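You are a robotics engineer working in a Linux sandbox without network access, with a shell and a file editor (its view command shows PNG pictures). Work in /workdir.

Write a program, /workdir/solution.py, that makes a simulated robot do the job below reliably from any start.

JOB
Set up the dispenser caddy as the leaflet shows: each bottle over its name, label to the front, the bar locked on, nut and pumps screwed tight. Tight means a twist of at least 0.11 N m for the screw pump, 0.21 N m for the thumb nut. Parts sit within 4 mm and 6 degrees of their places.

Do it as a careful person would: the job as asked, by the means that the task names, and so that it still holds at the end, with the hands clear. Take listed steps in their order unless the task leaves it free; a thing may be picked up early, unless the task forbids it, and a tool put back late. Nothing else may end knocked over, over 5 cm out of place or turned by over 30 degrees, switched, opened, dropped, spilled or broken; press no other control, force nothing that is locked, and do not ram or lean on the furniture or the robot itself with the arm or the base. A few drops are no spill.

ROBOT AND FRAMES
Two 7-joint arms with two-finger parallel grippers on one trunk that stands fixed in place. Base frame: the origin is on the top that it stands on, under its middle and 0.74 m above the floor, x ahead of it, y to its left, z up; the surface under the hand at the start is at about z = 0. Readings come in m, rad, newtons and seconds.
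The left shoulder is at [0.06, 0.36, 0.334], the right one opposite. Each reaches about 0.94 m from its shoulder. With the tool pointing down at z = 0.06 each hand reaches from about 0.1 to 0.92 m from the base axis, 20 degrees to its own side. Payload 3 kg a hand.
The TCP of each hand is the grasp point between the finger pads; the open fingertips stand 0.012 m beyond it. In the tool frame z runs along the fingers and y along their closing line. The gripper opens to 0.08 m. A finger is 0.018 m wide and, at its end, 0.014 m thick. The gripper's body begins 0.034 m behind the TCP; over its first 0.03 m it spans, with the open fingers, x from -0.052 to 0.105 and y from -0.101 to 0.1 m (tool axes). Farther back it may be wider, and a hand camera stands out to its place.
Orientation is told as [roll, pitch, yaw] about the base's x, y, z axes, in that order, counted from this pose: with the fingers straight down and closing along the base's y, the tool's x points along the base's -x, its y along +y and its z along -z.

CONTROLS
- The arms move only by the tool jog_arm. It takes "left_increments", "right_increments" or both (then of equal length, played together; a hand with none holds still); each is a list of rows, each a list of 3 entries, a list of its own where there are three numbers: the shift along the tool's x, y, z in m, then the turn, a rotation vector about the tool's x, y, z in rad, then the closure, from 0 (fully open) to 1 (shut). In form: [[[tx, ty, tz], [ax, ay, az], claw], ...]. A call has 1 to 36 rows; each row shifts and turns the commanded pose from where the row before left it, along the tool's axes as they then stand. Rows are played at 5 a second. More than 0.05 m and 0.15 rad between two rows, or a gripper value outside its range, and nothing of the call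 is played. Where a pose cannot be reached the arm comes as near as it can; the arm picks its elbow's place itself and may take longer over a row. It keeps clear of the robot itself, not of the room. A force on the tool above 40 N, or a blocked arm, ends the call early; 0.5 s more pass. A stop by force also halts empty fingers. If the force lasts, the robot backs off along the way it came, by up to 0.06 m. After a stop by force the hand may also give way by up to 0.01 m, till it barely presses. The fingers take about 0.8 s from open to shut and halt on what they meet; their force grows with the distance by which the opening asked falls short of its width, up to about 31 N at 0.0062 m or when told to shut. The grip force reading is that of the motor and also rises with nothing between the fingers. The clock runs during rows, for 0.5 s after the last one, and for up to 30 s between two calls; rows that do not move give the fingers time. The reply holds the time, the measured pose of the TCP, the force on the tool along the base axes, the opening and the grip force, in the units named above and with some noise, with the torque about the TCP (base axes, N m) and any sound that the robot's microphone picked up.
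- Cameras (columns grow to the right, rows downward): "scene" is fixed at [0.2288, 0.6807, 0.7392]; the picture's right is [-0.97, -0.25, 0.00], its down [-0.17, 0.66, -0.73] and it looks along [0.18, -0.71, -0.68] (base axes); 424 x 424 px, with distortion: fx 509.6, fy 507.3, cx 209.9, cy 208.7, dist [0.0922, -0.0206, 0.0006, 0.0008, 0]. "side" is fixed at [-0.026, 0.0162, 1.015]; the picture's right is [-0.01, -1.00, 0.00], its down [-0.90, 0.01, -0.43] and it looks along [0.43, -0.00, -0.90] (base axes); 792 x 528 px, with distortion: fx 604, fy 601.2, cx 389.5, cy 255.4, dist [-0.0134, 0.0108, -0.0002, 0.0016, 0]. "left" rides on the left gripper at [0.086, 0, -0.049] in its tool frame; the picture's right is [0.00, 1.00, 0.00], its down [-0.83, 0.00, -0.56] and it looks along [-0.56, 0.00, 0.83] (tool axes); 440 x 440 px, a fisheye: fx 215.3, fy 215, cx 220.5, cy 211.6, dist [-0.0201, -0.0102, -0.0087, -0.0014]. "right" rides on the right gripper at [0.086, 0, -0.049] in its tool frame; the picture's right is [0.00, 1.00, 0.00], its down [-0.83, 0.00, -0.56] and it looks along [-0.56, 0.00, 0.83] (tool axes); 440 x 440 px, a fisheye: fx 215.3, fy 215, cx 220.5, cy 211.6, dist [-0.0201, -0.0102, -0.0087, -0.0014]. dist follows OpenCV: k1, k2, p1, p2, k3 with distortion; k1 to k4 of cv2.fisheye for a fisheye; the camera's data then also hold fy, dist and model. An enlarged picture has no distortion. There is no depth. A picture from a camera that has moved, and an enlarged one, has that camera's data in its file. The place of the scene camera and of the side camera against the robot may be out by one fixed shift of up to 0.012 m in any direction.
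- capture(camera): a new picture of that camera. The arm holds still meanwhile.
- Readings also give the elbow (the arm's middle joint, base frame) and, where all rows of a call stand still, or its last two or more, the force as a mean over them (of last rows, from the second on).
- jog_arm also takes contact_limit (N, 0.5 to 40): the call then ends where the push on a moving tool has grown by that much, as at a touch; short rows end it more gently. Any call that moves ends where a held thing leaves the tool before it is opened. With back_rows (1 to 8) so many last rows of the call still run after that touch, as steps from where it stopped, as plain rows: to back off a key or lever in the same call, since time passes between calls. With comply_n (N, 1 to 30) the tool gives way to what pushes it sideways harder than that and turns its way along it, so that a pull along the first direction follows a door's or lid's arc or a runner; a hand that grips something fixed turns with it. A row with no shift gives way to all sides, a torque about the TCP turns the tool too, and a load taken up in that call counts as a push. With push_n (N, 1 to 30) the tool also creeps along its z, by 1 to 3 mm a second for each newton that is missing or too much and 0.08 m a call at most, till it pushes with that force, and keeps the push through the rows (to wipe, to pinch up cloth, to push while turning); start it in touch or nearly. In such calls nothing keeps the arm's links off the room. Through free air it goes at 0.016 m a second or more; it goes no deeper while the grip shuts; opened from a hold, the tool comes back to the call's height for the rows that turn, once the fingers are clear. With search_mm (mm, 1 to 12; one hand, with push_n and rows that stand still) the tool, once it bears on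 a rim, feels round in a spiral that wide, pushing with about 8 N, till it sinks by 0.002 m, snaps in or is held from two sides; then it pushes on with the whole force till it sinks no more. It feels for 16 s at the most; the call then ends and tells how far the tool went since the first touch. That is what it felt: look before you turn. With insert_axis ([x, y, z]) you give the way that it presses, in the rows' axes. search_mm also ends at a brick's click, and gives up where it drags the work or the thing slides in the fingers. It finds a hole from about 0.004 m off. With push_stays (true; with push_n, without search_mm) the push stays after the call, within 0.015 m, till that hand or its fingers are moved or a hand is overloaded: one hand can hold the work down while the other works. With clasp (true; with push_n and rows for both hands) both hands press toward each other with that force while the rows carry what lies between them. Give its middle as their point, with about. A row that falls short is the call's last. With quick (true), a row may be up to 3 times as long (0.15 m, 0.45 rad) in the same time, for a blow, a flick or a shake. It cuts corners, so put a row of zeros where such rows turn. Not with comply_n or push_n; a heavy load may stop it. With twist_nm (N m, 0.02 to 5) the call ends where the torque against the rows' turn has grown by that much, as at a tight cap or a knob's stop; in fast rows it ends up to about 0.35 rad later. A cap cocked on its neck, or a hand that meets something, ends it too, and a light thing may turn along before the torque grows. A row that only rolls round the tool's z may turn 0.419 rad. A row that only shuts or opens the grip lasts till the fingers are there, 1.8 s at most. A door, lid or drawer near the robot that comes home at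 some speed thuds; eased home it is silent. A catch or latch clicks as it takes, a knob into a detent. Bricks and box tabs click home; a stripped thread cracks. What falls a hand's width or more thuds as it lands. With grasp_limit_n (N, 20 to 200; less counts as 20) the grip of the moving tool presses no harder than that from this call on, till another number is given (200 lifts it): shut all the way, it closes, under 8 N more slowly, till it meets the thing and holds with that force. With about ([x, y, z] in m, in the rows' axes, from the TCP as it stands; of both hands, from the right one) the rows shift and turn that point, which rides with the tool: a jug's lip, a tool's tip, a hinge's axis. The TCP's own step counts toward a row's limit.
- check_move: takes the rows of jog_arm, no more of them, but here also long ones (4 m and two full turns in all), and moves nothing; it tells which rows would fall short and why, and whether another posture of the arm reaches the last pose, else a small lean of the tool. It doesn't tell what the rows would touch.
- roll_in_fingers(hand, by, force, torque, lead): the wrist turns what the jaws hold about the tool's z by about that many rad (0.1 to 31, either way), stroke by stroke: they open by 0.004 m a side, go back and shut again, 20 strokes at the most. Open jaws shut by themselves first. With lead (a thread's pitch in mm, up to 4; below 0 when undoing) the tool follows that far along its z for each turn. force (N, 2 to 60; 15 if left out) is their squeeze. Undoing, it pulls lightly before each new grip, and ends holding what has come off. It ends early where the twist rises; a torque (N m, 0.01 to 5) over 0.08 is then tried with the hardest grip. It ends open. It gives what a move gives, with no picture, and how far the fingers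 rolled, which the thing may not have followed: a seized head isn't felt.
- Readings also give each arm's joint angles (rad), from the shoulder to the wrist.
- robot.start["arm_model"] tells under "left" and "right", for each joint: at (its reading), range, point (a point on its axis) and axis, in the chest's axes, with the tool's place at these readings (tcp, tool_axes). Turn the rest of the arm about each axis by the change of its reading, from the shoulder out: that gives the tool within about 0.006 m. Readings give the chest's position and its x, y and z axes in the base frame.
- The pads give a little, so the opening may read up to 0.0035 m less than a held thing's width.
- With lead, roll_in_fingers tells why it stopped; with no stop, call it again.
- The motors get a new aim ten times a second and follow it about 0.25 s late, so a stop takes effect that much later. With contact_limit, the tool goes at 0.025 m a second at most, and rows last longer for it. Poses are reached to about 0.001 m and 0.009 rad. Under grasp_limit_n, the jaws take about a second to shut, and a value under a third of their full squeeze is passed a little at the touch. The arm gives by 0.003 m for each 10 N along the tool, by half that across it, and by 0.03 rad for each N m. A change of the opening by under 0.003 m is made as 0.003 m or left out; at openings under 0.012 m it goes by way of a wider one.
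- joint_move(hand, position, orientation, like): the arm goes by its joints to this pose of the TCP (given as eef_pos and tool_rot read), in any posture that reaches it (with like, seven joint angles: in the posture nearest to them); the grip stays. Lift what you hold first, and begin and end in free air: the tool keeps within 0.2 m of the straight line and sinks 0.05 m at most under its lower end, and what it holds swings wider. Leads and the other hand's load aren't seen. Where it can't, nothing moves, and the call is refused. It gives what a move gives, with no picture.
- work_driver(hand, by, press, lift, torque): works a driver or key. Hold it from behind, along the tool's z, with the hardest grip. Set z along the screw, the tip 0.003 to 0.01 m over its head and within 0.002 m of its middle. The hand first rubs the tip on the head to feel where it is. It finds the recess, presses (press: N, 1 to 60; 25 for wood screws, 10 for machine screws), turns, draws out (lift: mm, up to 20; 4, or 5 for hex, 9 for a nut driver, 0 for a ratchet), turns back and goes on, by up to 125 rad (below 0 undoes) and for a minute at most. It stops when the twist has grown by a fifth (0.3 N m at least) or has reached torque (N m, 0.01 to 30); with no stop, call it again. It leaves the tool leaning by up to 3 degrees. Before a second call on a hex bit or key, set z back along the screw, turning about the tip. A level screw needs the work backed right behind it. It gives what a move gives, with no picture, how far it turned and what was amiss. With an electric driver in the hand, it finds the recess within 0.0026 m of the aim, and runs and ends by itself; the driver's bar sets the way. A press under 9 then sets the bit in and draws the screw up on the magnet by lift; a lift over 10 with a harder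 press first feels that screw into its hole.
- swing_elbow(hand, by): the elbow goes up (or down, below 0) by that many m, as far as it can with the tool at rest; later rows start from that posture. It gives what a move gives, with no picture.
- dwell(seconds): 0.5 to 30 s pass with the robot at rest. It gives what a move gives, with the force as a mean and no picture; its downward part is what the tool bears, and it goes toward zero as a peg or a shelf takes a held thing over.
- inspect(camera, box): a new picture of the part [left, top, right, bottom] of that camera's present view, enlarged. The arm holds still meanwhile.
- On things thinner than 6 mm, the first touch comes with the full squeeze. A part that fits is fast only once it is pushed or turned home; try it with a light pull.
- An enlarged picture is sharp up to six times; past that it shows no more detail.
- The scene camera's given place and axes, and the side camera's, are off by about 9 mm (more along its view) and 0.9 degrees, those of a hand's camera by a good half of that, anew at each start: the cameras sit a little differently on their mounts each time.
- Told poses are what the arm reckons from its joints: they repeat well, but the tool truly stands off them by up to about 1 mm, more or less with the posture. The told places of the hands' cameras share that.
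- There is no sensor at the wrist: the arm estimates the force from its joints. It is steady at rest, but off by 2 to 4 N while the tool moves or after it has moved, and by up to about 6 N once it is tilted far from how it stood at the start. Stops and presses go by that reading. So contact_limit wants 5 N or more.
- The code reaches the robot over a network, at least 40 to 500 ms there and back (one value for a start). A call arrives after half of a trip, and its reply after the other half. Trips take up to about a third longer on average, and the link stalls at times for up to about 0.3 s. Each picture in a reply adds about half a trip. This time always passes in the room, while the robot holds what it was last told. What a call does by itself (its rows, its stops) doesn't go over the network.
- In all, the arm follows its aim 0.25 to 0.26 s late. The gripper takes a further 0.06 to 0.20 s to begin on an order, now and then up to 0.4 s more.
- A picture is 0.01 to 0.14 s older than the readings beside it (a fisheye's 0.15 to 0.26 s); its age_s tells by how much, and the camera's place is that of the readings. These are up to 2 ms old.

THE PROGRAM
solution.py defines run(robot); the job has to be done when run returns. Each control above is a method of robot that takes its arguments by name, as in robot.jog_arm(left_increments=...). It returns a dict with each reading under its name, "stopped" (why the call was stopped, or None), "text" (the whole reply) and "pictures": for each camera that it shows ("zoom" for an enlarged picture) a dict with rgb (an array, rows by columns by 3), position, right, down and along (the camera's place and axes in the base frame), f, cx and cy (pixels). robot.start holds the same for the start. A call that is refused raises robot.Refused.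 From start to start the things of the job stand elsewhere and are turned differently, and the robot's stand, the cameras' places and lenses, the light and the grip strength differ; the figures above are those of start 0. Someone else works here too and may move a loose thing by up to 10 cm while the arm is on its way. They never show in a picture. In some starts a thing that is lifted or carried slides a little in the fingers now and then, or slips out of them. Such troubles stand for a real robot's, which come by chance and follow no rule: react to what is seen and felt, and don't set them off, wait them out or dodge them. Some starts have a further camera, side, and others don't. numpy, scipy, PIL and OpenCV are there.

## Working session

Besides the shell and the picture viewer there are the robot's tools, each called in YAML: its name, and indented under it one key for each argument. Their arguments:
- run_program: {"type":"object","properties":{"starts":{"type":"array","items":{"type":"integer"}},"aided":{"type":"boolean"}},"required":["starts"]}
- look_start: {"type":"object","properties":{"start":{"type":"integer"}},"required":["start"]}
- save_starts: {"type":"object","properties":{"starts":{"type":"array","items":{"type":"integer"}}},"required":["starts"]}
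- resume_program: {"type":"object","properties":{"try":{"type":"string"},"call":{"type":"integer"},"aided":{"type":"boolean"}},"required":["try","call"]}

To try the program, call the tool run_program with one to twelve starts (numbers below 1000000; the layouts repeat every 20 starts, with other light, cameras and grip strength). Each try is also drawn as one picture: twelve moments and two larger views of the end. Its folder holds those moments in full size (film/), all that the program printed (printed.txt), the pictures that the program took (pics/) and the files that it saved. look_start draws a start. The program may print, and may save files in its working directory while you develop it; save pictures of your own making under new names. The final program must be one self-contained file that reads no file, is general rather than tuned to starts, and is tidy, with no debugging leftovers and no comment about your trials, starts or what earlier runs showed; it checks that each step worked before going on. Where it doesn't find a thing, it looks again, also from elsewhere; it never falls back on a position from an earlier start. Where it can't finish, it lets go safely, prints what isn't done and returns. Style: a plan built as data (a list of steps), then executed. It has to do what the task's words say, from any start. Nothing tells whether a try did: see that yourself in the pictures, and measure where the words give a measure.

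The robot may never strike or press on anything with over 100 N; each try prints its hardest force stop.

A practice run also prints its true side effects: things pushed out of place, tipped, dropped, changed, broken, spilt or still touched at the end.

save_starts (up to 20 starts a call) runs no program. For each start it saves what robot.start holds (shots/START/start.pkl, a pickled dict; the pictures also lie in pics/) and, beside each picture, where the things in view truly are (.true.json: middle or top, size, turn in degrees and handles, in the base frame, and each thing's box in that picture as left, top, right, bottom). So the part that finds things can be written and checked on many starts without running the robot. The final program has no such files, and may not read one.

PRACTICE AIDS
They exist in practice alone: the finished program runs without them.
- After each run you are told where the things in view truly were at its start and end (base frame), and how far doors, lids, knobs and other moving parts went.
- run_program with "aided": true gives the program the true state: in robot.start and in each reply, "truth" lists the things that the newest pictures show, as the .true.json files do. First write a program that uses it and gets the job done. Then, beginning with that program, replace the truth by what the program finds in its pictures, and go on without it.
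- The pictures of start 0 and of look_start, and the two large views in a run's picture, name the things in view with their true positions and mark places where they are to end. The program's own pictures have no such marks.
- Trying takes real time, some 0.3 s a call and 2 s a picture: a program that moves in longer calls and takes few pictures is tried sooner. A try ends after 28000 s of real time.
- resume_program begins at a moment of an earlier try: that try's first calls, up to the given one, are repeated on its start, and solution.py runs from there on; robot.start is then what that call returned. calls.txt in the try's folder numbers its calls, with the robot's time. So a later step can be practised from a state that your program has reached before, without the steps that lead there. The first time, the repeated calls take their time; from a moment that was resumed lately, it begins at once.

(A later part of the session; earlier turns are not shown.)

```bash
cd /workdir && cat src/a_geom.py src/b_models.py
```

```text
"""Set up the dispenser caddy: bottles, locking bar, thumb nut and pumps.

The hand cameras find each thing by its coloured silhouette and then place it by its edges.
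The job is a list of steps (PLAN, at the end); every step is checked before the next begins.
Lengths are in metres, angles in radians, poses are 4 x 4 matrices.
"""
import heapq
import itertools
from dataclasses import dataclass, field, replace
from functools import cached_property, lru_cache, partial

import cv2
import numpy as np
from scipy.ndimage import gaussian_filter1d
from scipy.optimize import least_squares
from scipy.spatial import ConvexHull
from scipy.spatial.transform import Rotation

# ------------------------------------------------------------------- poses

X, Y, Z = np.eye(3)
TURN = 2 * np.pi
HALF, QUARTER = TURN / 2, TURN / 4
DOWN = np.diag([-1.0, 1.0, -1.0])


def rotation(vector):
    return cv2.Rodrigues(np.array(vector, float))[0]


def rotation_vector(matrix):
    return Rotation.from_matrix(matrix).as_rotvec()


def frame(position=(0, 0, 0), axes=None):
    pose = np.eye(4)
    pose[:3, 3] = position
    if axes is not None:
        pose[:3, :3] = axes
    return pose


def spin(vector):
    return frame(axes=rotation(vector))


def standing(position, yaw):
    return frame(position, rotation(yaw * Z))


def inverse(pose):
    return frame(-pose[:3, :3].T @ pose[:3, 3], pose[:3, :3].T)


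def apply(pose, points):
    return np.asarray(points, float) @ pose[:3, :3].T + pose[:3, 3]


def shifted(pose, offset):
    return frame(pose[:3, 3] + offset, pose[:3, :3])


def nudged(pose, step, pivot):
    """The pose turned by step[3:] about a pivot and shifted by step[:3], in base axes."""
    turn = rotation(step[3:])
    return frame(pivot + turn @ (pose[:3, 3] - pivot) + step[:3], turn @ pose[:3, :3])


def step_between(a, b, pivot):
    """The step that nudges pose a into pose b."""
    change = b @ inverse(a)
    return np.r_[apply(change, pivot) - pivot, rotation_vector(change[:3, :3])]


def separation(a, b):
    """Distance and angle between two poses."""
    step = step_between(a, b, a[:3, 3])
    return np.linalg.norm(step[:3]), np.linalg.norm(step[3:])


def between(a, b, length, angle):
    """Poses on the straight way from a (left out) to b, at most this length and angle apart."""
    step = step_between(a, b, a[:3, 3])
    count = int(max(np.linalg.norm(step[:3]) / length, np.linalg.norm(step[3:]) / angle)) + 1
    return [nudged(a, step * (i + 1) / count, a[:3, 3]) for i in range(count)]


def along_path(poses, length, angle):
    return [pose for a, b in zip(poses, poses[1:]) for pose in between(a, b, length, angle)]


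def wrap(angle):
    return (angle + HALF) % TURN - HALF


def heading(vector):
    return np.arctan2(vector[1], vector[0])


def compass(angle):
    return np.array([np.cos(angle), np.sin(angle), 0.0])


def angles(count):
    return np.arange(count) * TURN / count


def tilt_of(pose):
    return np.arccos(np.clip(pose[2, 2], -1, 1))


def turn_onto(a, b):
    """The shortest rotation vector that takes one direction to another."""
    axis = np.cross(a, b)
    return unit(axis) * np.arctan2(np.linalg.norm(axis), a @ b)


def unit(vector):
    return vector / (np.linalg.norm(vector, axis=-1, keepdims=True) + 1e-12)


# ------------------------------------------------------------------ shapes


def edge_samples(a, b, one_face, other_face):
    """Rows of point, direction and the normals of the two faces, about every 3 mm of an edge."""
    count = int(np.linalg.norm(b - a) / 0.003 + 0.6) or 1
    share = (np.arange(count)[:, None] + 0.5) / count
    return np.hstack([a + share * (b - a), np.tile(np.r_[unit(b - a), one_face, other_face], (count, 1))])


class Solid:
    """A convex body: the hull of some corners."""

    def __init__(self, corners, colour=None):
        self.corners, self.colour = np.array(corners, float), colour
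        self.hull = ConvexHull(self.corners)
        planes = np.unique(self.hull.equations.round(6) + 0.0, axis=0)
        self.normals, self.offsets = planes[:, :3], planes[:, 3]
        self.middle = self.corners.mean(0)
        self.radius = np.linalg.norm(self.corners - self.middle, axis=1).max()

    def moved(self, pose):
        return Solid(apply(pose, self.corners), self.colour)

    def distance(self, points):
        """At most the true distance of each point; below zero inside."""
        return (self.normals @ points.T + self.offsets[:, None]).max(0)

    def entry(self, eye, rays, margin):
        """How far each unit ray runs until it enters the body, grown by a margin."""
        depth = np.full(len(rays), np.inf)
        towards = self.middle - eye
        near = np.flatnonzero(towards @ towards - (rays @ towards) ** 2 < (self.radius + 2 * abs(margin)) ** 2)
        rate = rays[near] @ self.normals.T + 1e-12
        crossing = (margin - self.normals @ eye - self.offsets) / rate
        enter = np.where(rate < 0, crossing, -np.inf).max(1)
        leave = np.where(rate > 0, crossing, np.inf).min(1)
        depth[near] = np.where((enter < leave) & (enter > 0), enter, np.inf)
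        return depth

    def edges(self):
        normals = self.hull.equations[:, :3]
        for face, (corners, neighbours) in enumerate(zip(self.hull.simplices, self.hull.neighbors)):
            for k, other in enumerate(neighbours):
                if other > face and normals[face] @ normals[other] < 0.9999:
                    yield edge_samples(*self.corners[np.delete(corners, k)], normals[face], normals[other])

    def skin(self, spacing):
        points = []
        for triangle in self.corners[self.hull.simplices]:
            count = int(np.linalg.norm(triangle - triangle[[1, 2, 0]], axis=1).max() / spacing) + 1
            i, j = np.triu_indices(count + 1)
            points.append(np.c_[i, j - i, count - j] / count @ triangle)
        points = np.vstack([self.corners] + points)
        return points[np.unique((points / spacing).round(), axis=0, return_index=True)[1]]


def box(xs, ys, zs, colour=None, bevel=0.0):
    """A cuboid; each extent is a pair, or a single number for a half width."""
    low, high = np.array([extent if np.ndim(extent) else (-extent, extent) for extent in (xs, ys, zs)]).T
    signs = np.array(list(itertools.product((-1, 1), repeat=3)))
    corners = [(low + high) / 2 + signs * ((high - low) / 2 - bevel * (1 - axis)) for axis in np.eye(3)]
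    return Solid(np.unique(np.vstack(corners), axis=0), colour)


def ring(radius, z, x=0.0, sides=24):
    return np.array([(x, 0, z) + radius * compass(angle) for angle in angles(sides)])


def lathe(profile, colour=None, x=0.0, sides=24):
    """A round body about an upright axis, from pairs of radius and height."""
    return Solid(np.vstack([ring(radius, z, x, sides) for radius, z in profile]), colour)


def rod(radius, bottom, top, colour=None, x=0.0, sides=24):
    return lathe([(radius, bottom), (radius, top)], colour, x, sides)


class Shape:
    """Solids, the rims of their openings (corners and facing, along z) and holes that one can see through.

    A turned shape looks the same from all round its z.
    """

    def __init__(self, solids, rims=(), holes=(), spacing=0.004, turned=False):
        self.solids, self.rims, self.holes, self.spacing, self.turned = solids, rims, holes, spacing, turned
        self.corners = np.vstack([solid.corners for solid in self.solids])
        self.low, self.high = self.corners.min(0), self.corners.max(0)
        self.middle = (self.low + self.high) / 2 * Z
        self.radius = np.linalg.norm(self.corners - self.middle, axis=1).max()
        self.colours = list(dict.fromkeys(solid.colour for solid in self.solids))

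    def joined(self, other, pose):
        """This shape with another fixed to it; what ends up deep inside is left out."""
        solids = [solid.moved(pose) for solid in other.solids]
        rims = [(apply(pose, corners), pose[:3, :3] @ facing) for corners, facing in other.rims]
        return Shape(self.solids + [s for s in solids if self.distance(s.middle[None]) > -0.015], [*self.rims, *rims])

    @cached_property
    def skin(self):
        points = np.vstack([solid.skin(self.spacing) for solid in self.solids])
        for corners, facing in self.rims:
            points = points[Solid(np.vstack([corners + 0.001 * facing, corners - 0.01 * facing])).distance(points) > 0]
        return points

    @cached_property
    def edge_table(self):
        rims = [edge_samples(corners[i - 1], corners[i], facing, 0 * Z)
                for corners, facing in self.rims for i in range(len(corners))]
        return np.vstack(rims + [edge for solid in self.solids for edge in solid.edges()])

    def distance(self, points):
        return np.min([solid.distance(points) for solid in self.solids], 0)

    def entry(self, eye, rays, margin):
        return np.min([solid.entry(eye, rays, margin) for solid in self.solids], 0)

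    def edges(self, eye):
        """Points and directions of the edges that an eye sees, and which of them are outlines."""
        points, along, one_face, other_face = np.split(self.edge_table, 4, axis=1)
        one, other = [np.sum((eye - points) * face, 1) > 0 for face in (one_face, other_face)]
        outline = one != other
        index = np.flatnonzero(outline | one & (np.sum(one_face * other_face, 1) < 0.85))
        depth = np.linalg.norm(points[index] - eye, axis=1)
        index = index[self.entry(eye, unit(points[index] - eye), -0.0002) > depth]
        return points[index], along[index], outline[index]


@dataclass(eq=False)
class Thing:
    shape: Shape
    pose: np.ndarray = None

    @property
    def middle(self):
        return apply(self.pose, self.shape.middle)

    @property
    def corners(self):
        return apply(self.pose, self.shape.corners)

    def entry(self, eye, rays, margin):
        return self.shape.entry(apply(inverse(self.pose), eye), rays @ self.pose[:3, :3], margin)


def lowest(shape, pose):
    return apply(pose, shape.corners)[:, 2].min()


def unhidden(eye, points, things, margin=-0.0003):
    rays, depth = unit(points - eye), np.linalg.norm(points - eye, axis=1)
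    seen = np.ones(len(points), bool)
    for thing in things:
        seen[seen] = thing.entry(eye, rays[seen], margin) > depth[seen]
    return seen


# ------------------------------------------------------------------ models
# Each thing stands on its own z = 0; x runs along the caddy towards the post, -y is the front.

POCKETS = {'shampoo': -0.096, 'conditioner': -0.026, 'body wash': 0.044}
POST = 0.112
POCKET_FLOOR, CADDY_TOP, POST_TOP, BAR_TOP, STUD_TOP = 0.008, 0.024, 0.098, 0.104, 0.118
BAR_MIDDLE = 0.003
NUT_LOOSE, NUT_PITCH = 0.111, 0.00125
COLLAR_TIGHT, COLLAR_LOOSE, COLLAR_PITCH = 0.108, 0.114, 0.003
TUBE, TUBE_WIDTH = 0.078, 0.0048
STAND_HOLES, STAND_TOP = (-0.065, 0.0, 0.065), 0.094
LABEL = (-0.017, 0.017), (0.029, 0.066)
BOTTLE_HALF = 0.023
REST_TOP = 0.012
PUMP_ROLL = 1.17
FINGER_ROOM = 0.011
SHOULDERS = {'left': np.array([0.06, 0.36, 0.334]), 'right': np.array([0.06, -0.36, 0.334])}
CAMERA, CAMERA_SLANT = np.array([0.086, 0, -0.049]), 0.597


def square(half, z, x):
    return np.array([(x + i * half, j * half, z) for i, j in ((-1, -1), (1, -1), (1, 1), (-1, 1))])


def caddy_shape():
    stud = lathe([(0.0039, POST_TOP), (0.0039, STUD_TOP - 0.001), (0.003, STUD_TOP)], 'brass', POST, 16)
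    return Shape([box(0.13, 0.034, (0, CADDY_TOP), 'dark'), rod(0.008, CADDY_TOP, POST_TOP, 'brass', POST), stud],
                 [(square(0.0245, CADDY_TOP, x), Z) for x in POCKETS.values()])


def bottle_shape(colour):
    """The upright faces of a white bottle take on the colour of the table: they count as pale."""
    return Shape([box(BOTTLE_HALF, BOTTLE_HALF, (0, 0.090), 'pale' if colour == 'white' else colour, 0.0015),
                  lathe([(0.011, 0.090), (0.0114, 0.110), (0.0103, 0.112)], colour)], [(ring(0.0088, 0.112), Z)])


def bar_shape():
    holes = [(0.013, x - BAR_MIDDLE) for x in POCKETS.values()] + [(0.0048, POST - BAR_MIDDLE)]
    return Shape([box(0.123, 0.019, (0, 0.006), 'brass')],
                 [(ring(radius, z, x), facing) for radius, x in holes for z, facing in ((0, -Z), (0.006, Z))],
                 [ring(radius - 0.001, 0.003, x) for radius, x in holes])


def nut_shape():
    wheel = lathe([(0.014, 0.007), (0.0148, 0.008), (0.0148, 0.020), (0.014, 0.021)], 'brass')
    return Shape([wheel, rod(0.009, 0, 0.007, 'brass')], [(ring(0.0045, 0), -Z)], turned=True)


def pump_shape():
    """Its z = 0 is the underside of the collar."""
    head = lathe([(0.0088, 0.0293), (0.0094, 0.0303), (0.0094, 0.0394), (0.0083, 0.041)], 'brass')
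    tube = lathe([(0.0012, -TUBE), (TUBE_WIDTH / 2, 0.004 - TUBE), (TUBE_WIDTH / 2, 0)], 'white', sides=12)
    bend = (0.008, 0.0357, 0), (0.0247, 0.0357, 0), (0.0271, 0.0349, 0.63), (0.0291, 0.031, 1.26)
    spout = [apply(frame((0, -y, z), rotation((QUARTER + slant) * X)), ring(0.003, 0, sides=12))
             for y, z, slant in bend]
    return Shape([rod(0.0146, 0, 0.0183, 'brass'), rod(0.004, 0.0183, 0.0293, 'brass', sides=12), head,
                  Solid(np.vstack(spout[:2]), 'brass'), Solid(np.vstack(spout[1:]), 'brass'), tube], spacing=0.003)


def stand_shape():
    walls = [box(xs, 0.024, (0.01, 0.086), 'wood') for xs in ((-0.095, -0.086), (0.086, 0.095))]
    return Shape([box(0.095, 0.045, (0, 0.01), 'wood'), box(0.095, 0.024, (0.086, STAND_TOP), 'wood')] + walls,
                 [(ring(0.004, STAND_TOP, x, 12), Z) for x in STAND_HOLES])


def rest_shape():
    ends = [box(xs, 0.026, (0, 0.012), 'wood') for xs in ((-0.0745, -0.0665), (0.0665, 0.0745))]
    return Shape([box(0.0665, 0.004, (0, 0.012), 'wood')] + ends)


def leaflet_shape():
    outline = ((-0.096, 0), (0.089, 0.265), (0.096, 0))
    return Shape([Solid([(x, y, z) for x in (-0.21, 0.21) for y, z in outline], 'print')], spacing=0.01)


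@lru_cache(None)
def hand_shape(millimetres):
    """The gripper at an opening, in the tool's frame."""
    solids = [box(0.021, 0.101, (-0.055, -0.034)), box(0.032, 0.103, (-0.108, -0.048)),
              box((-0.052, -0.03), 0.03, (-0.092, -0.046)), box((0.074, 0.106), 0.015, (-0.078, -0.04)),
              box((0.03, 0.09), 0.009, (-0.13, -0.066)), rod(0.052, -0.26, -0.105, sides=12)]
    for side in (-1, 1):
        def slab(half, inner, outer, z):
            return [(x, side * (millimetres / 2000 + y), z) for x in (-half, half) for y in (inner, outer)]
        solids += [Solid(slab(0.009, 0, 0.014, 0.012) + slab(0.009, 0, 0.015, -0.007)),
                   Solid(slab(0.0095, 0.007, 0.016, -0.004) + slab(0.0105, 0.017, 0.032, -0.022)),
                   Solid(slab(0.0105, 0.011, 0.032, -0.022) + slab(0.0105, 0.011, 0.034, -0.036))]
    return Shape(solids)


def hand_at(pose, opening):
    return Thing(hand_shape(round(opening * 1000)), pose)


def limb(a, b, radius):
    return Thing(Shape([rod(radius, 0, np.linalg.norm(b - a), sides=8)]), frame(a, rotation(turn_onto(Z, b - a))))


def robot_body():
    """The feet of both arms and the mast between them."""
    foot = Shape([rod(0.07, 0, 0.42, sides=12), box((-0.155, 0.04), 0.095, (0, 0.11))], spacing=0.012)
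    mast = Shape([rod(0.055, 0, 0.04, sides=12), box((-0.04, 0.045), 0.035, (0, 0.7))], spacing=0.008)
    return [Thing(foot, frame(shoulder * (1, 1, 0))) for shoulder in SHOULDERS.values()] + [Thing(mast, frame())]


@dataclass
class Grip:
    """A point of a part at which the fingers can close on it."""
    spot: np.ndarray
    width: float
    sides: int      # from how many ways round its z they can come
    room: float = FINGER_ROOM   # how much wider they open

    @property
    def round(self):
        return self.sides > 4


@dataclass
class Pinch(Grip):
    """A grip for cramped places: the fingers close along one line of the part, and stay short of the spot."""
    line: tuple = (0, 0, 1)
    backs: tuple = (0,)


@dataclass(eq=False)
class Item(Thing):
    """A thing on the table, with what is known about finding and handling it."""
    name: str = ''
    rests: tuple = (frame(),)   # the poses in which it rests, but for their place and yaw
    twins: tuple = ()           # changes of its pose that are hard to tell from afar
    same: tuple = (frame(),)    # changes of its pose that leave its shape as it is
    grips: tuple = ()           # the best first
    pinch: Pinch = None
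    pointer: np.ndarray = None  # points of it that show how it is turned
    goals: tuple = ()           # the places in which it is to end
    tries: list = field(default_factory=list)   # the arms and poses with which it has been reached for

    @property
    def sides(self):
        return self.grips[0].sides if self.grips else 0

    @property
    def spot(self):
        return self.grips[0].spot if self.grips else self.shape.middle

    def grip(self, grasp):
        """The grip that goes with a grasp, a pose of the hand in the part's frame."""
        if self.pinch and abs(grasp[:3, 1] @ self.pinch.line) > 0.7:
            return self.pinch
        return min(self.grips, key=lambda grip: np.linalg.norm(apply(grasp, 0.003 * Z) - grip.spot))

    def width(self, grasp):
        return self.grip(grasp).width

    def opening(self, grasp):
        return self.width(grasp) + self.grip(grasp).room

    def blindness(self, grasp):
        """The share of its pointer that the hand's camera does not see with a grasp."""
        if self.pointer is None:
            return 0
        eye, screens = apply(grasp, CAMERA), [Thing(self.shape, frame()), hand_at(grasp, self.width(grasp))]
        return 1 - unhidden(eye, self.pointer + 0.005 * unit(eye - self.pointer), screens, 0.001).mean()

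    def drift(self, pose):
        """How far its parts are from where another pose has them."""
        return np.linalg.norm(apply(pose, self.shape.corners) - self.corners, axis=1).max()

    def tried(self, arm, hand):
        return sum(other is arm and np.dot(separation(pose, hand), (1, 0.1)) < 0.04 for other, pose in self.tries)


def lying(shape, roll=0.0, slope=0.0):
    """The pose of a shape on the table, its z along -y."""
    pose = spin((QUARTER - slope) * X) @ spin(roll * Z)
    return shifted(pose, -lowest(shape, pose) * Z)


def overturned(shape):
    return frame(shape.high[2] * Z, rotation(HALF * X))


def make_bottle(name, colour):
    shape = bottle_shape(colour)
    grips = [Grip(z * Z, 2 * BOTTLE_HALF, 4) for z in (0.085, 0.07, 0.045, 0.02)]
    return Item(shape, name=name + ' bottle', rests=(frame(), lying(shape)), same=[spin(a * Z) for a in angles(4)],
                grips=grips + [Grip(0.103 * Z, 0.0228, 12)])


def make_bar():
    """Where there is no room beside it, the fingertips go into two of its holes."""
    shape = bar_shape()
    return Item(shape, name='bar', rests=(frame(), frame(REST_TOP * Z)), same=(frame(), overturned(shape)),
                twins=[frame(z * Z) @ spin(a * Z) for z in (0, -REST_TOP, REST_TOP) for a in (0, HALF)][1:],
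                grips=[Grip(np.array([x, 0, 0.004]), 0.038, 2) for x in (0.006, -0.064, 0.075)],
                pinch=Pinch(np.array([0.006, 0, 0.0125]), 0.048, 2, 0.008, X, (0, 0.0012, 0.0025, 0.0038, 0.005)))


def make_nut():
    shape = nut_shape()
    rests = frame(), overturned(shape), lying(shape), lying(shape, slope=-TURN / 24), lying(shape, slope=0.63)
    return Item(shape, name='nut', rests=rests, same=[spin(a * Z) for a in angles(12)],
                grips=[Grip(z * Z, 0.03, 12) for z in (0.0145, 0.0075)])


def make_pump():
    shape = pump_shape()
    grips = [Grip(z * Z, 0.0295 if z > 0 else TUBE_WIDTH, 12) for z in (0.016, 0.01, -0.03, -0.05, -0.068)]
    return Item(shape, name='pump', rests=[lying(shape, roll) for roll in (-PUMP_ROLL, PUMP_ROLL)],
                twins=[spin(a * Z) for a in angles(8)[1:]], grips=grips,
                pinch=Pinch(0.0205 * Z, 0.041, 2, backs=(0.0163,)),
                pointer=np.array([(0, -y, 0.0357) for y in (0.021, 0.025, 0.029)]))
```

```bash
cd /workdir && cat src/f_plan.py
```

```text
# ---------------------------------------------------------- planning moves

SNUG = 0.0015
BACKS = (0, 0.0025, 0.005, 0.0095, 0.018, 0.025)   # how far short of a grip's spot the hand may stay


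@dataclass(eq=False)
class Place:
    """Where a part can be put: a pose on another thing or, with no anchor, on the table."""
    offset: np.ndarray
    anchor: Item = None
    stops: tuple = (0.025,)     # heights above it from which the hand takes aim
    slack: float = 0.003        # how much higher the part may come to rest
    aimed: bool = True          # whether it matters just how the part sits in the fingers
    cost: float = 0.0           # how awkward it is to go on from here
    aside: float = 0.0          # how far the hand keeps to the robot's side at the first stop, to see past the part
    thread: float = 0.0         # how far the part is screwed down from here
    turned: float = 0.0         # the angle by which the part that sits here has been screwed in
    first_yaw: float = 0.0      # its yaw on the anchor before that

    @property
    def pose(self):
        return self.anchor.pose @ self.offset if self.anchor else self.offset

    def entrance(self, grasp):
        hand = shifted(self.pose, self.stops[0] * Z) @ grasp
        return hand @ frame(-np.sign(hand[0, 1]) * self.aside * Y)

    def threaded(self, pose):
        """A screw part's pose, set upright and no lower than its thread goes."""
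        return standing(np.r_[pose[:2, 3], max(pose[2, 3], self.pose[2, 3] - self.thread)], heading(pose[:3, 0]))

    def holds(self, part):
        """Whether a part sits here; a screwed part may have any yaw, and may have sunk along its thread."""
        if part.pose is None or self.anchor.pose is None:
            return False
        step = step_between(self.pose, part.pose, part.pose[:3, 3])
        turn = tilt_of(part.pose) if part.sides > 4 else np.linalg.norm(step[3:])
        return np.hypot(*step[:2]) < 0.004 and -0.0035 - self.thread < step[2] < 0.0035 and turn < 0.1


def by_cost(options):
    """Those of some options, each a cost and more, that can be had at all; the cheapest first."""
    return sorted((option for option in options if option[0] < np.inf), key=lambda option: option[0])


def hand_fits(arm, pose, opening, room):
    """How much room the hand has on its way in to a pose, or out of it."""
    return room.clearance(arm, [backed(pose, back) for back in (0, 0.012, 0.025, 0.045, STANDOFF)], opening)


def cramp(gap):
    return max(0.008 - gap, 0) / 0.006 if gap > SNUG else np.inf


def holds_on(part, pose, fineness=1):
    """For each direction from which the hand can come at a part: costs and grasps, the hand's poses in its frame."""
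    up, holds = pose[2, :3], []
    level = heading(up) if abs(up[2]) < 0.98 else 0.0
    for sides in {grip.sides for grip in part.grips if fineness > 1 or grip.sides <= part.sides}:
        offers = [(0.3 * rank + 40 * back, grip.spot, back)
                  for rank, grip in enumerate(part.grips) if grip.sides == sides
                  for back in BACKS if back < 0.01 or part.shape.distance(grip.spot[None]) < 0.003 - back]
        around = level + angles(sides * fineness) if sides > 4 else angles(sides)
        for side, lean in itertools.product(around, angles(24 * fineness)):
            axes = rotation(side * Z) @ rotation(lean * Y) @ DOWN
            holds.append([(cost, backed(frame(spot, axes), back)) for cost, spot, back in offers])
    if part.pinch:
        across = rotation(turn_onto(Y, part.pinch.line))
        for side, lean in itertools.product(angles(2), heading((up @ across)[[2, 0]]) + angles(24 * fineness)):
            grasp = frame(part.pinch.spot, across @ rotation(lean * Y) @ rotation(side * Z) @ DOWN)
            holds.append([(3, backed(grasp, back)) for back in part.pinch.backs])
    return [[(cost + 4 * abs(up @ grasp[:3, 1]), grasp) for cost, grasp in group] for group in holds
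            if up @ group[0][1][:3, 2] < -0.55 and abs(up @ group[0][1][:3, 1]) < 0.6]


def cheapest_first(options, refine):
    """Refine options, each a cost and more and the cheapest first, into dearer variants; yields these in that order."""
    waiting, count = [], itertools.count()
    for option in itertools.chain(options, [(np.inf,)]):
        while waiting and waiting[0][0] <= option[0]:
            yield heapq.heappop(waiting)[2]
        if option[0] == np.inf:
            return
        for variant in refine(*option):
            if variant[0] < np.inf:
                heapq.heappush(waiting, (variant[0], next(count), variant))


def ways_out(part, room):
    """Lists of offsets along which a part comes free of its neighbours, the plainest first."""
    axis = part.pose[:3, 2]
    ways = [[(0.03 - part.shape.low[2]) * axis]] if axis[2] > 0.95 else []
    ways.append([0.04 * Z])
    for distance, direction in itertools.product((0.02, 0.045, 0.075, 0.11), [axis, -axis, *map(compass, angles(12))]):
        slide = 0.003 * Z + distance * direction
        if slide[2] > 0:
            ways.append([0.003 * Z, slide, slide + 0.04 * Z])
    allowed = min(room.gap(part), 0) - 0.0015
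    for way in ways:
        poses = along_path([shifted(part.pose, offset) for offset in [0 * Z] + way + [way[-1] + 0.1 * Z]], 0.005, 1)
        if all(room.gap(Thing(part.shape, pose)) > allowed for pose in poses):
            yield way


def ways_along(part, arms, room, reach):
    """Shifts along the table, up to some reach, that leave a part easier to take; the best first."""
    grasps = [grasp for group in holds_on(part, part.pose) for _, grasp in group[3::4]]
    grasps = grasps[::len(grasps) // 60 + 1]

    def ease(shift):
        hands = [(arm, shifted(part.pose, shift) @ grasp, part.opening(grasp)) for arm in arms for grasp in grasps]
        return sum(np.clip(room.clearance(arm, [hand, backed(hand, 0.04)], opening), 0, 0.01) / (1 + strain)
                   for arm, hand, opening in hands if (strain := arm.strain(hand)) < np.inf)

    def is_free(shift):
        moved = Thing(part.shape, shifted(part.pose, shift))
        return room.gap(moved) > allowed and room.scene.on_table(moved.corners, 0.04).all()

    allowed, present, rated = min(room.gap(part), 0.003) - 0.002, ease(0 * Z), []
    for direction in heading(part.pose[:3, 0] if abs(part.pose[2, 2]) > 0.5 else part.pose[:3, 2]) + angles(32):
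        free = list(itertools.takewhile(is_free, np.outer(np.arange(0.008, reach, 0.008), compass(direction))))
        rated += [((present - ease(shift)) / (0.12 + np.linalg.norm(shift)), shift) for shift in free[:0:-6]]
    return [shift for cost, shift in by_cost(rated) if cost < 0]


def touches_on(part):
    """Spots all over the top of a part, with the hand's pose and opening as both fingertips or one rest on them."""
    skin = apply(part.pose, part.shape.skin)
    top = skin[skin[:, 2] > skin[:, 2].max() - 0.001]
    spots = [top[np.linalg.norm(top - top.mean(0), axis=1).argmin()]]
    for _ in range(8):
        apart = np.linalg.norm(top[:, None] - spots, axis=2).min(1)
        if apart.max() > 0.02:
            spots.append(top[apart.argmax()])
    spots = [spot + 0.005 * unit(spots[0] - spot) for spot in spots]
    for yaw, lean, side in itertools.product(angles(24), np.linspace(-1, 1, 11), (0, -1, 1)):
        axes = rotation(yaw * Z) @ rotation(lean * Y) @ DOWN
        tip = axes @ (-0.009 * np.sign(round(axes[2, 0], 3)), side * (FULL_OPENING / 2 + 0.007), 0.012)
        for spot in spots:
            yield spot, frame(spot - tip, axes), abs(side) * FULL_OPENING


def way_to_place(arm, part, grasp, start, place, room):
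    """The hand's route with a part to the entrance of a place, or None where it does not fit."""
    hand, entrance = place.pose @ grasp, place.entrance(grasp)
    gap = room.clearance(arm, between(hand, entrance, 0.015, 1), part.width(grasp))
    if min(gap, hand_fits(arm, hand, part.opening(grasp), room)) > SNUG and arm.posture(backed(hand)) is not None:
        return arm.route(start, entrance, room, part.width(grasp), Thing(part.shape, inverse(grasp)))
    return None


class Picks:
    """The ways of taking a part out of a scene that holds everything else; each arm comes with a cost."""

    def __init__(self, part, scene, arms, fineness=1):
        self.part, self.rest, self.room = part, Room(scene), Room(replace(scene, members=scene.members + [part]))
        self.holds = holds_on(part, part.pose, fineness)
        self.ways = list(itertools.islice(ways_out(part, self.rest), 5))
        hands = [part.pose @ group[0][1] for group in self.holds]
        self.starts = by_cost((cost + arm.strain(hand) + 2 * part.tried(arm, hand), arm, i)
                              for arm, cost in arms.items() for i, hand in enumerate(hands))
        self.leaving, self.in_reach = lru_cache(None)(self.leaving), lru_cache(None)(self.in_reach)

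    def leaving(self, arm, i, k):
        """How cramped a hold is, and the way out with it, or None."""
        grasp = self.holds[i][k][1]
        hand = self.part.pose @ grasp
        cost = cramp(hand_fits(arm, hand, self.part.opening(grasp), self.room))
        for way in self.ways if cost < np.inf and arm.posture(hand) is not None else ():
            poses = along_path([shifted(hand, offset) for offset in [0 * Z] + way], 0.012, 1)
            if self.rest.clearance(arm, poses, self.part.width(grasp)) > SNUG:
                return cost, way
        return np.inf, None

    def in_reach(self, arm, i, k):
        grasp = self.holds[i][k][1]
        return bool(arm.route(PARKING[arm.side], backed(self.part.pose @ grasp), self.room, self.part.opening(grasp)))

    def destinations(self, places, cost, arm, i):
        if any(self.leaving(arm, i, k)[1] for k in range(len(self.holds[i]))):
            for place in places:
                yield cost + arm.strain(place.pose @ self.holds[i][0][1]) + place.cost, arm, i, place

    def variants(self, cost, arm, i, place):
        found = []
        for k, (extra, grasp) in enumerate(self.holds[i]):
            tight, way = self.leaving(arm, i, k)
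            if way:
                tight += cramp(hand_fits(arm, place.pose @ grasp, self.part.opening(grasp), self.rest))
                blind = self.part.blindness(grasp) if place in self.part.goals else 0
                found.append((cost + extra + tight + 1.5 * blind, arm, i, k, way, place))
                if tight == 0:
                    break
        return by_cost(found)[:2]

    def towards(self, places):
        """Arm, grasp, way out and place for bringing the part to one of some places, the best first."""
        options = cheapest_first(cheapest_first(self.starts, partial(self.destinations, places)), self.variants)
        options = (option for option in options if self.in_reach(*option[1:4]))
        for _, arm, i, k, way, place in itertools.islice(options, 40):
            grasp = self.holds[i][k][1]
            if way_to_place(arm, self.part, grasp, shifted(self.part.pose @ grasp, way[-1]), place, self.rest):
                yield arm, grasp, way, place


def free_spots(room):
    """For each arm, the three spots of the table within easy reach that have the most room around them."""
    low = room.points[room.points[:, 2] < 0.2, :2]
    for shoulder in SHOULDERS.values():
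        spots = np.array([shoulder * (1, 1, 0) + reach * compass(bearing)
                          for reach in np.arange(0.3, 0.56, 0.03) for bearing in np.arange(-1.5, 1.55, 0.1)])
        spots = spots[room.scene.on_table(spots, 0.1)]
        merits = np.array([min(np.linalg.norm(low - spot[:2], axis=1).min(), room.wall_gap(spot[None]) - 0.06, 0.16)
                           - 0.05 * np.linalg.norm(spot[:2] - (0.35, 0.7 * shoulder[1])) for spot in spots])
        for _ in range(3):
            best = spots[merits.argmax()]
            merits -= np.linalg.norm(spots - best, axis=1) < 0.12
            yield best


def places_as_held(part, grasp, room):
    """Places on the table that keep the hand upright, however the part lies in it."""
    for spot, yaw in itertools.product(free_spots(room), angles(8)):
        pose = frame(spot, rotation(yaw * Z) @ DOWN) @ inverse(grasp)
        yield Place(shifted(pose, max(-lowest(part.shape, pose), 0.018) * Z), slack=0.02, aimed=False)


def rated_places(part, places, onward, room):
    """The places that have room for a part, each with the cost of the best of some onward holds there."""
    grasps = np.reshape([grasp for _, _, grasp in onward], (-1, 4, 4))

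    def onward_cost(place):
        hands = place.pose @ grasps
        level = np.flatnonzero((np.abs(hands[:, 2, 1]) < 0.3) & (hands[:, 2, 2] < -0.55))
        for cost, i in by_cost((onward[i][0] + onward[i][1].strain(hands[i]), i) for i in level)[:6]:
            poses = [hands[i], backed(hands[i]), shifted(backed(hands[i]), 0.05 * Z)]
            if cost < 30 and room.clearance(onward[i][1], poses, part.opening(grasps[i])) > 0.004:
                return cost
        return 30

    return [replace(place, cost=place.cost + onward_cost(place)) for place in places
            if place.anchor or np.isclose(place.pose[2, 3], REST_TOP) or room.gap(Thing(part.shape, place.pose)) > 0.03]


def final_holds(part, arms, room, leans):
    """Cost, arm and grasp of the best ways of holding a part at its goals, with a lean in some range."""
    options = [(arm.strain(goal.pose @ grasp), arm, grasp, goal.pose @ grasp) for goal in part.goals for arm in arms
               for grasp in (group[:4][-1][1] for group in holds_on(part, goal.pose))
               if leans[0] < HALF - tilt_of(grasp) < leans[1]]
    options = ((cost + cramp(hand_fits(arm, hand, part.opening(grasp), room)), arm, grasp)
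               for cost, arm, grasp, hand in by_cost(options) if arm.posture(backed(hand)) is not None)
    return list(itertools.islice((option for option in options if option[0] < np.inf), 60))


def viewpoints(centre):
    """Cost, eye and the hand's poses that put its camera there with a point in view."""
    for azimuth, slant, distance in itertools.product(angles(16), (0.5, 0.8), (0.22, 0.3, 0.4)):
        eye = centre + distance * (np.sin(slant) * compass(azimuth) + np.cos(slant) * Z)
        for dip, skew in ((0, 0), (-0.3, 0), (0.3, 0), (0, -0.6), (0, 0.6)):
            axes = rotation((azimuth + HALF + skew) * Z) @ rotation((CAMERA_SLANT - slant + dip) * Y) @ DOWN
            yield 5 * distance + abs(dip) + abs(skew), tuple(eye), frame(eye - axes @ CAMERA, axes)


def marks_on(item):
    """Points of an item that are worth seeing, with the directions that they face."""
    if item.sides == 4:
        return map(np.array, zip(*[(grid[i, j], outward) for grid, outward in label_faces(item)
                                   for i in (0, -1) for j in (0, -1)]))
    outward = np.array([compass(angle) for angle in angles(16)])
    return apply(item.pose, item.spot) + 0.012 * outward, outward
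```

```bash
cd /workdir && sed -n 1,300p src/g_job.py
```

```text
# ----------------------------------------------------------------- the job

SURVEY = [('left', 0.42), ('left', 0.13), ('right', -0.38), ('right', -0.12)]
NOOKS = [(0.15, 0.15), (0.15, -0.15), (0.5, -0.4), (0.5, 0.45), (0.15, 0.6), (0.2, -0.52)]
NUDGES = [0 * Z] + [0.003 * compass(angle) for angle in angles(6)]
RIM = 0.025     # up to what height above its seat a part rests on the rim of a hole or on the stud
SLIDES = [(0.001, 0.008, 0.04), (0.003, 0.08, 0.12), (0.007, 0.25, 0.12)]    # shift, pitch and roll in the fingers
ROLLS = np.linspace(-0.3, 0.3, 17)      # how far a pump may roll as the fingers shut
LAGS = np.arange(-0.15, 1.1, 0.15)      # how far a pump may stay behind the fingers that turn it
NUT_TORQUE, NUT_TORQUE_LIMIT, COLLAR_TORQUE = 0.37, 0.6, 0.35
NUT_TURN, COLLAR_TURN = 37.6, 12.6      # from being set on until they meet their seats


class Job:
    def __init__(self, robot):
        self.rig = Rig(robot)
        self.arms, self.busy = list(self.rig.arms.values()), None
        self.leaflet, self.rest = Item(leaflet_shape(), name='leaflet', twins=[spin(HALF * Z)]), Thing(rest_shape())
        self.caddy = Item(caddy_shape(), name='caddy', twins=[spin(HALF * Z)])
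        self.stand = Item(stand_shape(), name='pump stand')
        self.bottles = {name: make_bottle(name, colour) for name, colour in zip(POCKETS, ('brown', 'green', 'white'))}
        self.bar, self.nut, self.pumps = make_bar(), make_nut(), [make_pump() for _ in POCKETS]
        self.items = [self.leaflet, self.caddy, self.stand, *self.bottles.values(), self.bar, *self.pumps, self.nut]
        self.scene = Scene(robot_body() + self.items + [self.rest])
        for name, x in POCKETS.items():
            self.bottles[name].goals = [Place(frame((x, 0, POCKET_FLOOR)), self.caddy, (0.13, 0.026))]
        self.bar.goals = [Place(frame((BAR_MIDDLE, 0, POST_TOP)), self.caddy, (0.05, 0.032), aside=0.06)]
        self.nut.goals = [Place(standing((POST, 0, NUT_LOOSE), yaw), self.caddy, (0.04, 0.016), 0.0025,
                                thread=NUT_LOOSE - BAR_TOP) for yaw in angles(12)]
        self.necks = {name: Place(frame((x, 0, COLLAR_LOOSE)), self.caddy, (TUBE + 0.03, 0.018), 0.0025,
                                  thread=COLLAR_LOOSE - COLLAR_TIGHT) for name, x in POCKETS.items()}
        self.holes = [Place(standing((x, 0, STAND_TOP), yaw), self.stand, (TUBE + 0.025, TUBE + 0.008), 0.04)
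                      for x in STAND_HOLES for yaw in angles(12)]
        self.fitted = {}    # the parts that are in their places for good, with their poses on the caddy
        self.loads = []     # what the hands held at the last trouble

    def fit_in(self, part, offset):
        """From now on a part is one with the caddy."""
        self.caddy.shape, self.fitted[part] = self.caddy.shape.joined(part.shape, offset), offset
        for group in (self.items, self.scene.members, self.pumps):
            if part in group:
                group.remove(part)

    # moving about

    def travel(self, arm, goal):
        """Move a hand: directly, or by way of its parking place, the middle of the table or a step to its side."""
        room = Room(self.scene.without(arm.held))
        for via in ([], [PARKING[arm.side]], [CROSSING], [shifted(arm.pose, 0.4 * arm.shoulder * Y + 0.05 * Z)]):
            routes = [arm.route(a, b, room, arm.opening, arm.load) for a, b in zip([arm.pose] + via, via + [goal])]
            if all(routes) and room.clearance(arm, via, arm.opening, arm.load) > ROOMY:
                for route in routes:
                    arm.travel(route)
                return
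        raise Trouble(f'there is no clear way for the {arm.side} arm')

    def park(self, arm):
        if separation(arm.pose, PARKING[arm.side])[0] > 0.02:
            self.travel(arm, PARKING[arm.side])

    def use(self, arm):
        """Clear the way for one arm."""
        self.busy = arm
        self.park(arm.other)

    # looking

    def seats(self, item):
        """The poses that a part has in the places made for it, with their play."""
        if item in self.pumps and self.stand.pose is not None:
            yield [hole.pose for hole in self.holes], RESTING
        if self.caddy.pose is None:
            return
        if item in self.pumps:
            yield [neck.pose @ standing(-0.002 * Z, yaw) for neck in self.necks.values() for yaw in angles(8)], THREADED
        elif item is self.nut:
            yield [self.caddy.pose @ frame((POST, 0, z)) for z in (NUT_LOOSE, BAR_TOP)], THREADED
        elif item.goals:
            yield [item.goals[0].pose], SEATED

    def on_rest(self, item):
        return item is self.bar and abs(item.pose[2, 3] - REST_TOP) < 0.004 and tilt_of(item.pose) < 0.05

    def find(self, item, views, former):
        hints, known = list(self.seats(item)), [] if former is None else [former]
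        if known:
            near = [([pose for pose in poses if separation(pose, former)[0] < 0.012], play) for poses, play in hints]
            hints = near + [(known, RESTING)] + hints
        fit = locate(item, hints, views, self.scene.without(item))
        if fit.fair or fit.good:
            item.pose = min((fit.pose @ turn for turn in item.same),
                            key=lambda pose: 9 * tilt_of(pose) + sum(separation(pose, old)[1] for old in known))
            if self.on_rest(item):
                self.rest.pose = item.pose @ frame((0.005, 0, -REST_TOP))

    def confirm(self, item, views, slack):
        """Whether views bear out an item's pose, or at least don't speak against it; it follows them beyond a slack."""
        evidence = evidence_on(item, views, self.scene)
        fit = evidence.follow(item.pose, [0.3 * RESTING, RESTING])
        if fit.present and item.drift(fit.pose) > slack:
            item.pose = fit.pose
        return fit.present or fit.area < 0.002 and evidence.rate(item.pose).support > -0.1

    def take_stock(self, views, items, slack, anew=None):
        """Check some items against views, and look anew for those that are not where they were."""
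        doubtful = {item: item.pose for item in items
                    if item is anew or item.pose is None or not self.confirm(item, views, slack)}
        for item in doubtful:
            item.pose = None
        for item, former in doubtful.items():
            self.find(item, views, former)

    def overview(self):
        views = []
        for side, y in SURVEY:
            arm = self.rig.arms[side]
            self.use(arm)
            self.travel(arm, frame((0.4, y, 0.36), rotation(0.5 * Y) @ DOWN))
            arm.open()
            views.append(arm.look())
        return views

    def look_round(self, item, views, arms):
        """A close view of an item from a side that the views so far leave out."""
        points, outward = marks_on(item)
        others, room = self.scene.without(item).things, Room(self.scene)

        def sight(eye):
            clear = unhidden(np.array(eye), points, others)
            return clear, clear & (np.sum(unit(eye - points) * outward, 1) > 0.37)

        @lru_cache(None)
        def worth(eye):
            clear, facing = sight(eye)
            repeats = sum(np.linalg.norm(eye - view.eye) < 0.1 for view in views)
            return 2 * clear.mean() + 8 * (facing & fresh).mean() - repeats

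        fresh = ~np.any([sight(view.eye)[1] for view in views] + [np.zeros(len(points), bool)], 0)
        options = [(cost + arm.strain(pose) + (2 if views else 0.4) * (arm is not self.busy) - worth(eye), arm, pose)
                   for cost, eye, pose in viewpoints(item.middle) for arm in arms if not arm.held]
        for _, arm, pose in by_cost(options):
            if pose[2, 3] > 0.16 and room.clearance(arm, [pose], FULL_OPENING) > 0.025:
                self.use(arm)
                route = arm.route(arm.pose, pose, room, FULL_OPENING)
                if route and arm.reaches(pose):
                    arm.travel(route)
                    arm.open()
                    return arm.look(item.corners)
        raise Trouble(f'there is no way to look at the {item.name}')

    def views_of(self, item, count, arms):
        views = []
        for _ in range(count):
            views.append(self.look_round(item, views, arms))
        return views

    def search(self, item):
        """Look for a missing item behind other things and in the corners of the table."""
        hides = [thing.middle for thing in (self.caddy, self.stand) if thing.pose is not None]
        for spot in hides + [np.r_[nook, 0.03] for nook in NOOKS]:
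            nook = Item(Shape([box(0.1, 0.1, 0.03)]), frame(spot), 'table')
            self.find(item, self.views_of(nook, 2, self.arms), None)
            if item.pose is not None:
                return
        raise Trouble(f'the {item.name} is nowhere to be seen')

    def examine(self, item):
        """Place an item and its neighbours from close by, and find the label of a bottle."""
        if item.pose is None:
            self.search(item)
        views = []
        for _ in range(6):
            views.append(self.look_round(item, views, self.arms))
            if len(views) > 1:
                centre = item.middle
                near = [other for other in self.items if other.pose is None
                        or other.shape.distance(apply(inverse(other.pose), [centre])) < 0.1]
                self.take_stock(views, near, 0.001, item)
                if item.pose is None or self.caddy.pose is None:
                    raise Trouble(f'the {item.name} or the caddy is not where it was')
                if np.linalg.norm(item.middle - centre) > 0.025:
                    views = []
                elif item.sides != 4 or read_label(item, views, self.scene.without(item)) or len(views) > 3:
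                    return
        raise Trouble(f'the {item.name} cannot be made out')

    def refit(self, item, view, plays, slack=0.0, leeway=0.012):
        """Bring an item's pose up to date with one more view."""
        fit = evidence_on(item, [view], self.scene).follow(item.pose, plays)
        if not fit.present or np.linalg.norm(fit.pose[:3, 3] - item.pose[:3, 3]) > leeway:
            raise Trouble(f'the {item.name} is not where it was')
        if item.drift(fit.pose) > slack:
            item.pose = fit.pose

    def watch(self, part, view):
        """Bring the caddy and a screw part on it up to date with one more view; returns the part's pose on it."""
        offset = inverse(self.caddy.pose) @ part.pose
        self.refit(self.caddy, view, [0.3 * RESTING, RESTING], leeway=0.04)
        part.pose = self.caddy.pose @ standing(np.r_[part.goals[0].offset[:2, 3], offset[2, 3]], heading(offset[:3, 0]))
        evidence, play = evidence_on(part, [view], self.scene), THREADED * (1, 1, 0.6, 1, 1, 0.4)
        if part in self.pumps:
            lag = max(LAGS, key=lambda lag: evidence.sharpen(part.pose @ spin(lag * Z), play).outline - 0.02 * abs(lag))
            part.pose = part.pose @ spin(lag * Z)
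        self.refit(part, view, [play, THREADED * (1.5, 1.5, 1, 1, 1, 0.4)])
        part.pose = part.goals[0].threaded(part.pose)
        return inverse(self.caddy.pose) @ part.pose

    # taking and putting

    def places_for(self, part):
        """A part's goals; then where it can be put down to be gripped afresh: upright, lying, or just as it is held."""
        yield part.goals
        room = Room(self.scene.without(part))
        spots = [standing(spot, yaw) for spot in free_spots(room) for yaw in angles(8)]
        upright = [Place(spot) for spot in spots]
        if part in self.pumps:
            upright = [hole for hole in self.holes if self.stand.pose is not None
                       and room.gap(Thing(part.shape, shifted(hole.pose, 0.005 * Z))) > -0.001]
        elif part is self.bar and self.rest.pose is not None:
            upright += [Place(self.rest.pose @ standing(REST_TOP * Z, yaw)) for yaw in angles(2)]
        yield rated_places(part, upright, final_holds(part, self.arms, room, (-1, 0.6)), room)
        rolled = [rest @ spin(roll * Z) for rest in part.rests if rest[2, 2] < 0.5
                  for roll in angles(part.sides if rest[2, 2] > -0.9 else 1)]
        lifts = [-lowest(part.shape, pose) for pose in rolled]
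        flat = [Place(spot @ shifted(pose, lift * Z), slack=0.012, aimed=False, cost=400 * lift)
                for pose, lift in zip(rolled, lifts) for spot in spots]
        slanted = [backed(frame(part.spot, rotation(side * Z) @ rotation(lean * Y) @ DOWN), 0.005)
                   for side in angles(part.sides) for lean in angles(4) + TURN / 8]
        onward = [(2.5 if grasp[2, 2] < 0 else 10, arm, grasp) for arm in self.arms for grasp in slanted
                  if grasp[2, 2] > 0 or part in self.pumps or lowest(hand_shape(40), grasp) > 0.002]
        yield rated_places(part, flat, final_holds(part, self.arms, room, (0.6, 1.1)) + onward, room)
        yield from (places_as_held(part, arm.grasp, room) for arm in self.arms if arm.held is part)

    def plan_pick(self, part, fineness):
        """Arm, grasp, way out and place for moving a part, best to a goal or to where it can go on from; or None."""
        scene, arms = self.scene.without(part), {arm: 0.2 * (arm is not self.busy) for arm in self.arms}
        picks, better, doubtful = Picks(part, scene, arms, fineness), [], []

        def promising():
            for places in self.places_for(part):
                dead_ends = []
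                for *plan, place in picks.towards(places):
                    if place in dead_ends:
                        continue
                    if not better or any(Picks(replace(part, pose=place.pose), scene, arms).towards(better)):
                        yield *plan, place
                        continue
                    doubtful.append((*plan, place))
                    dead_ends.append(place)
                    if len(dead_ends) > 7:
                        break
                better.extend(places)
            yield from doubtful

        for arm, grasp, way, place in promising():
            self.use(arm)
            if arm.reaches(part.pose @ grasp, shifted(part.pose @ grasp, way[-1]), place.pose @ grasp):
                return arm, grasp, way, place
        return None

    def draw_out(self, part):
        """Slide a part that lies where it cannot be taken into the open; not far if what it lies on may go along."""
        moved = [part, self.rest] if self.on_rest(part) else [part]
        reach = 0.041 if lowest(part.shape, part.pose) > 0.007 else 0.28
        room, whole = Room(self.scene.without(*moved)), Room(self.scene)
        touches = by_cost((arm.strain(hand) + 20 * np.linalg.norm(spot - part.middle) + 10 * opening
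                           + part.tried(arm, hand), arm, hand, opening)
                          for spot, hand, opening in touches_on(part) for arm in self.arms)
        touches = ((arm, hand, opening) for _, arm, hand, opening in touches
                   if hand_fits(arm, hand, opening, room) > SNUG and arm.posture(hand) is not None
                   and arm.route(PARKING[arm.side], backed(hand), whole, opening))
        shifts = ways_along(part, self.arms, room, reach)
        for shift, (arm, hand, opening) in itertools.product(shifts, itertools.islice(touches, 60)):
            end = shifted(hand, shift)
            if (room.clearance(arm, between(hand, end, 0.015, 1) + [backed(end)], opening) > SNUG
                    and arm.route(backed(end), PARKING[arm.side], room, opening)):
                self.use(arm)
                if arm.reaches(hand, end, backed(end)):
                    part.tries.append((arm, hand))
                    arm.grip(opening, LIGHTEST)
                    self.travel(arm, backed(hand))
                    arm.draw(hand, shift)
                    part.pose = shifted(part.pose, shift)
                    return
        raise Trouble(f'there is no way to take the {part.name} and put it down')

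    def approach(self, arm, part, grasp):
        """Go to where the hand stands ready to take a part; returns its view from there."""
        arm.grip(part.opening(grasp))
        self.travel(arm, backed(part.pose @ grasp))
        return arm.look(part.corners)

    def take_aim(self, arm, place, anchor_in_view, slack=0.0):
        """See how the held part sits in the fingers and where its place is; returns whether the part is made out."""
        part, plays = arm.held, []
        view = arm.look(np.vstack([part.corners, apply(place.pose, part.spot)]))
        for shift, pitch, roll in SLIDES:
            plays.append(freedom((shift, min(shift, 0.0015), shift), (0.007, pitch, 0.007), arm.pose[:3, :3]))
            if part.grip(arm.grasp).round:
                plays[-1][3:, 5] = roll * part.pose[:3, 2]
```

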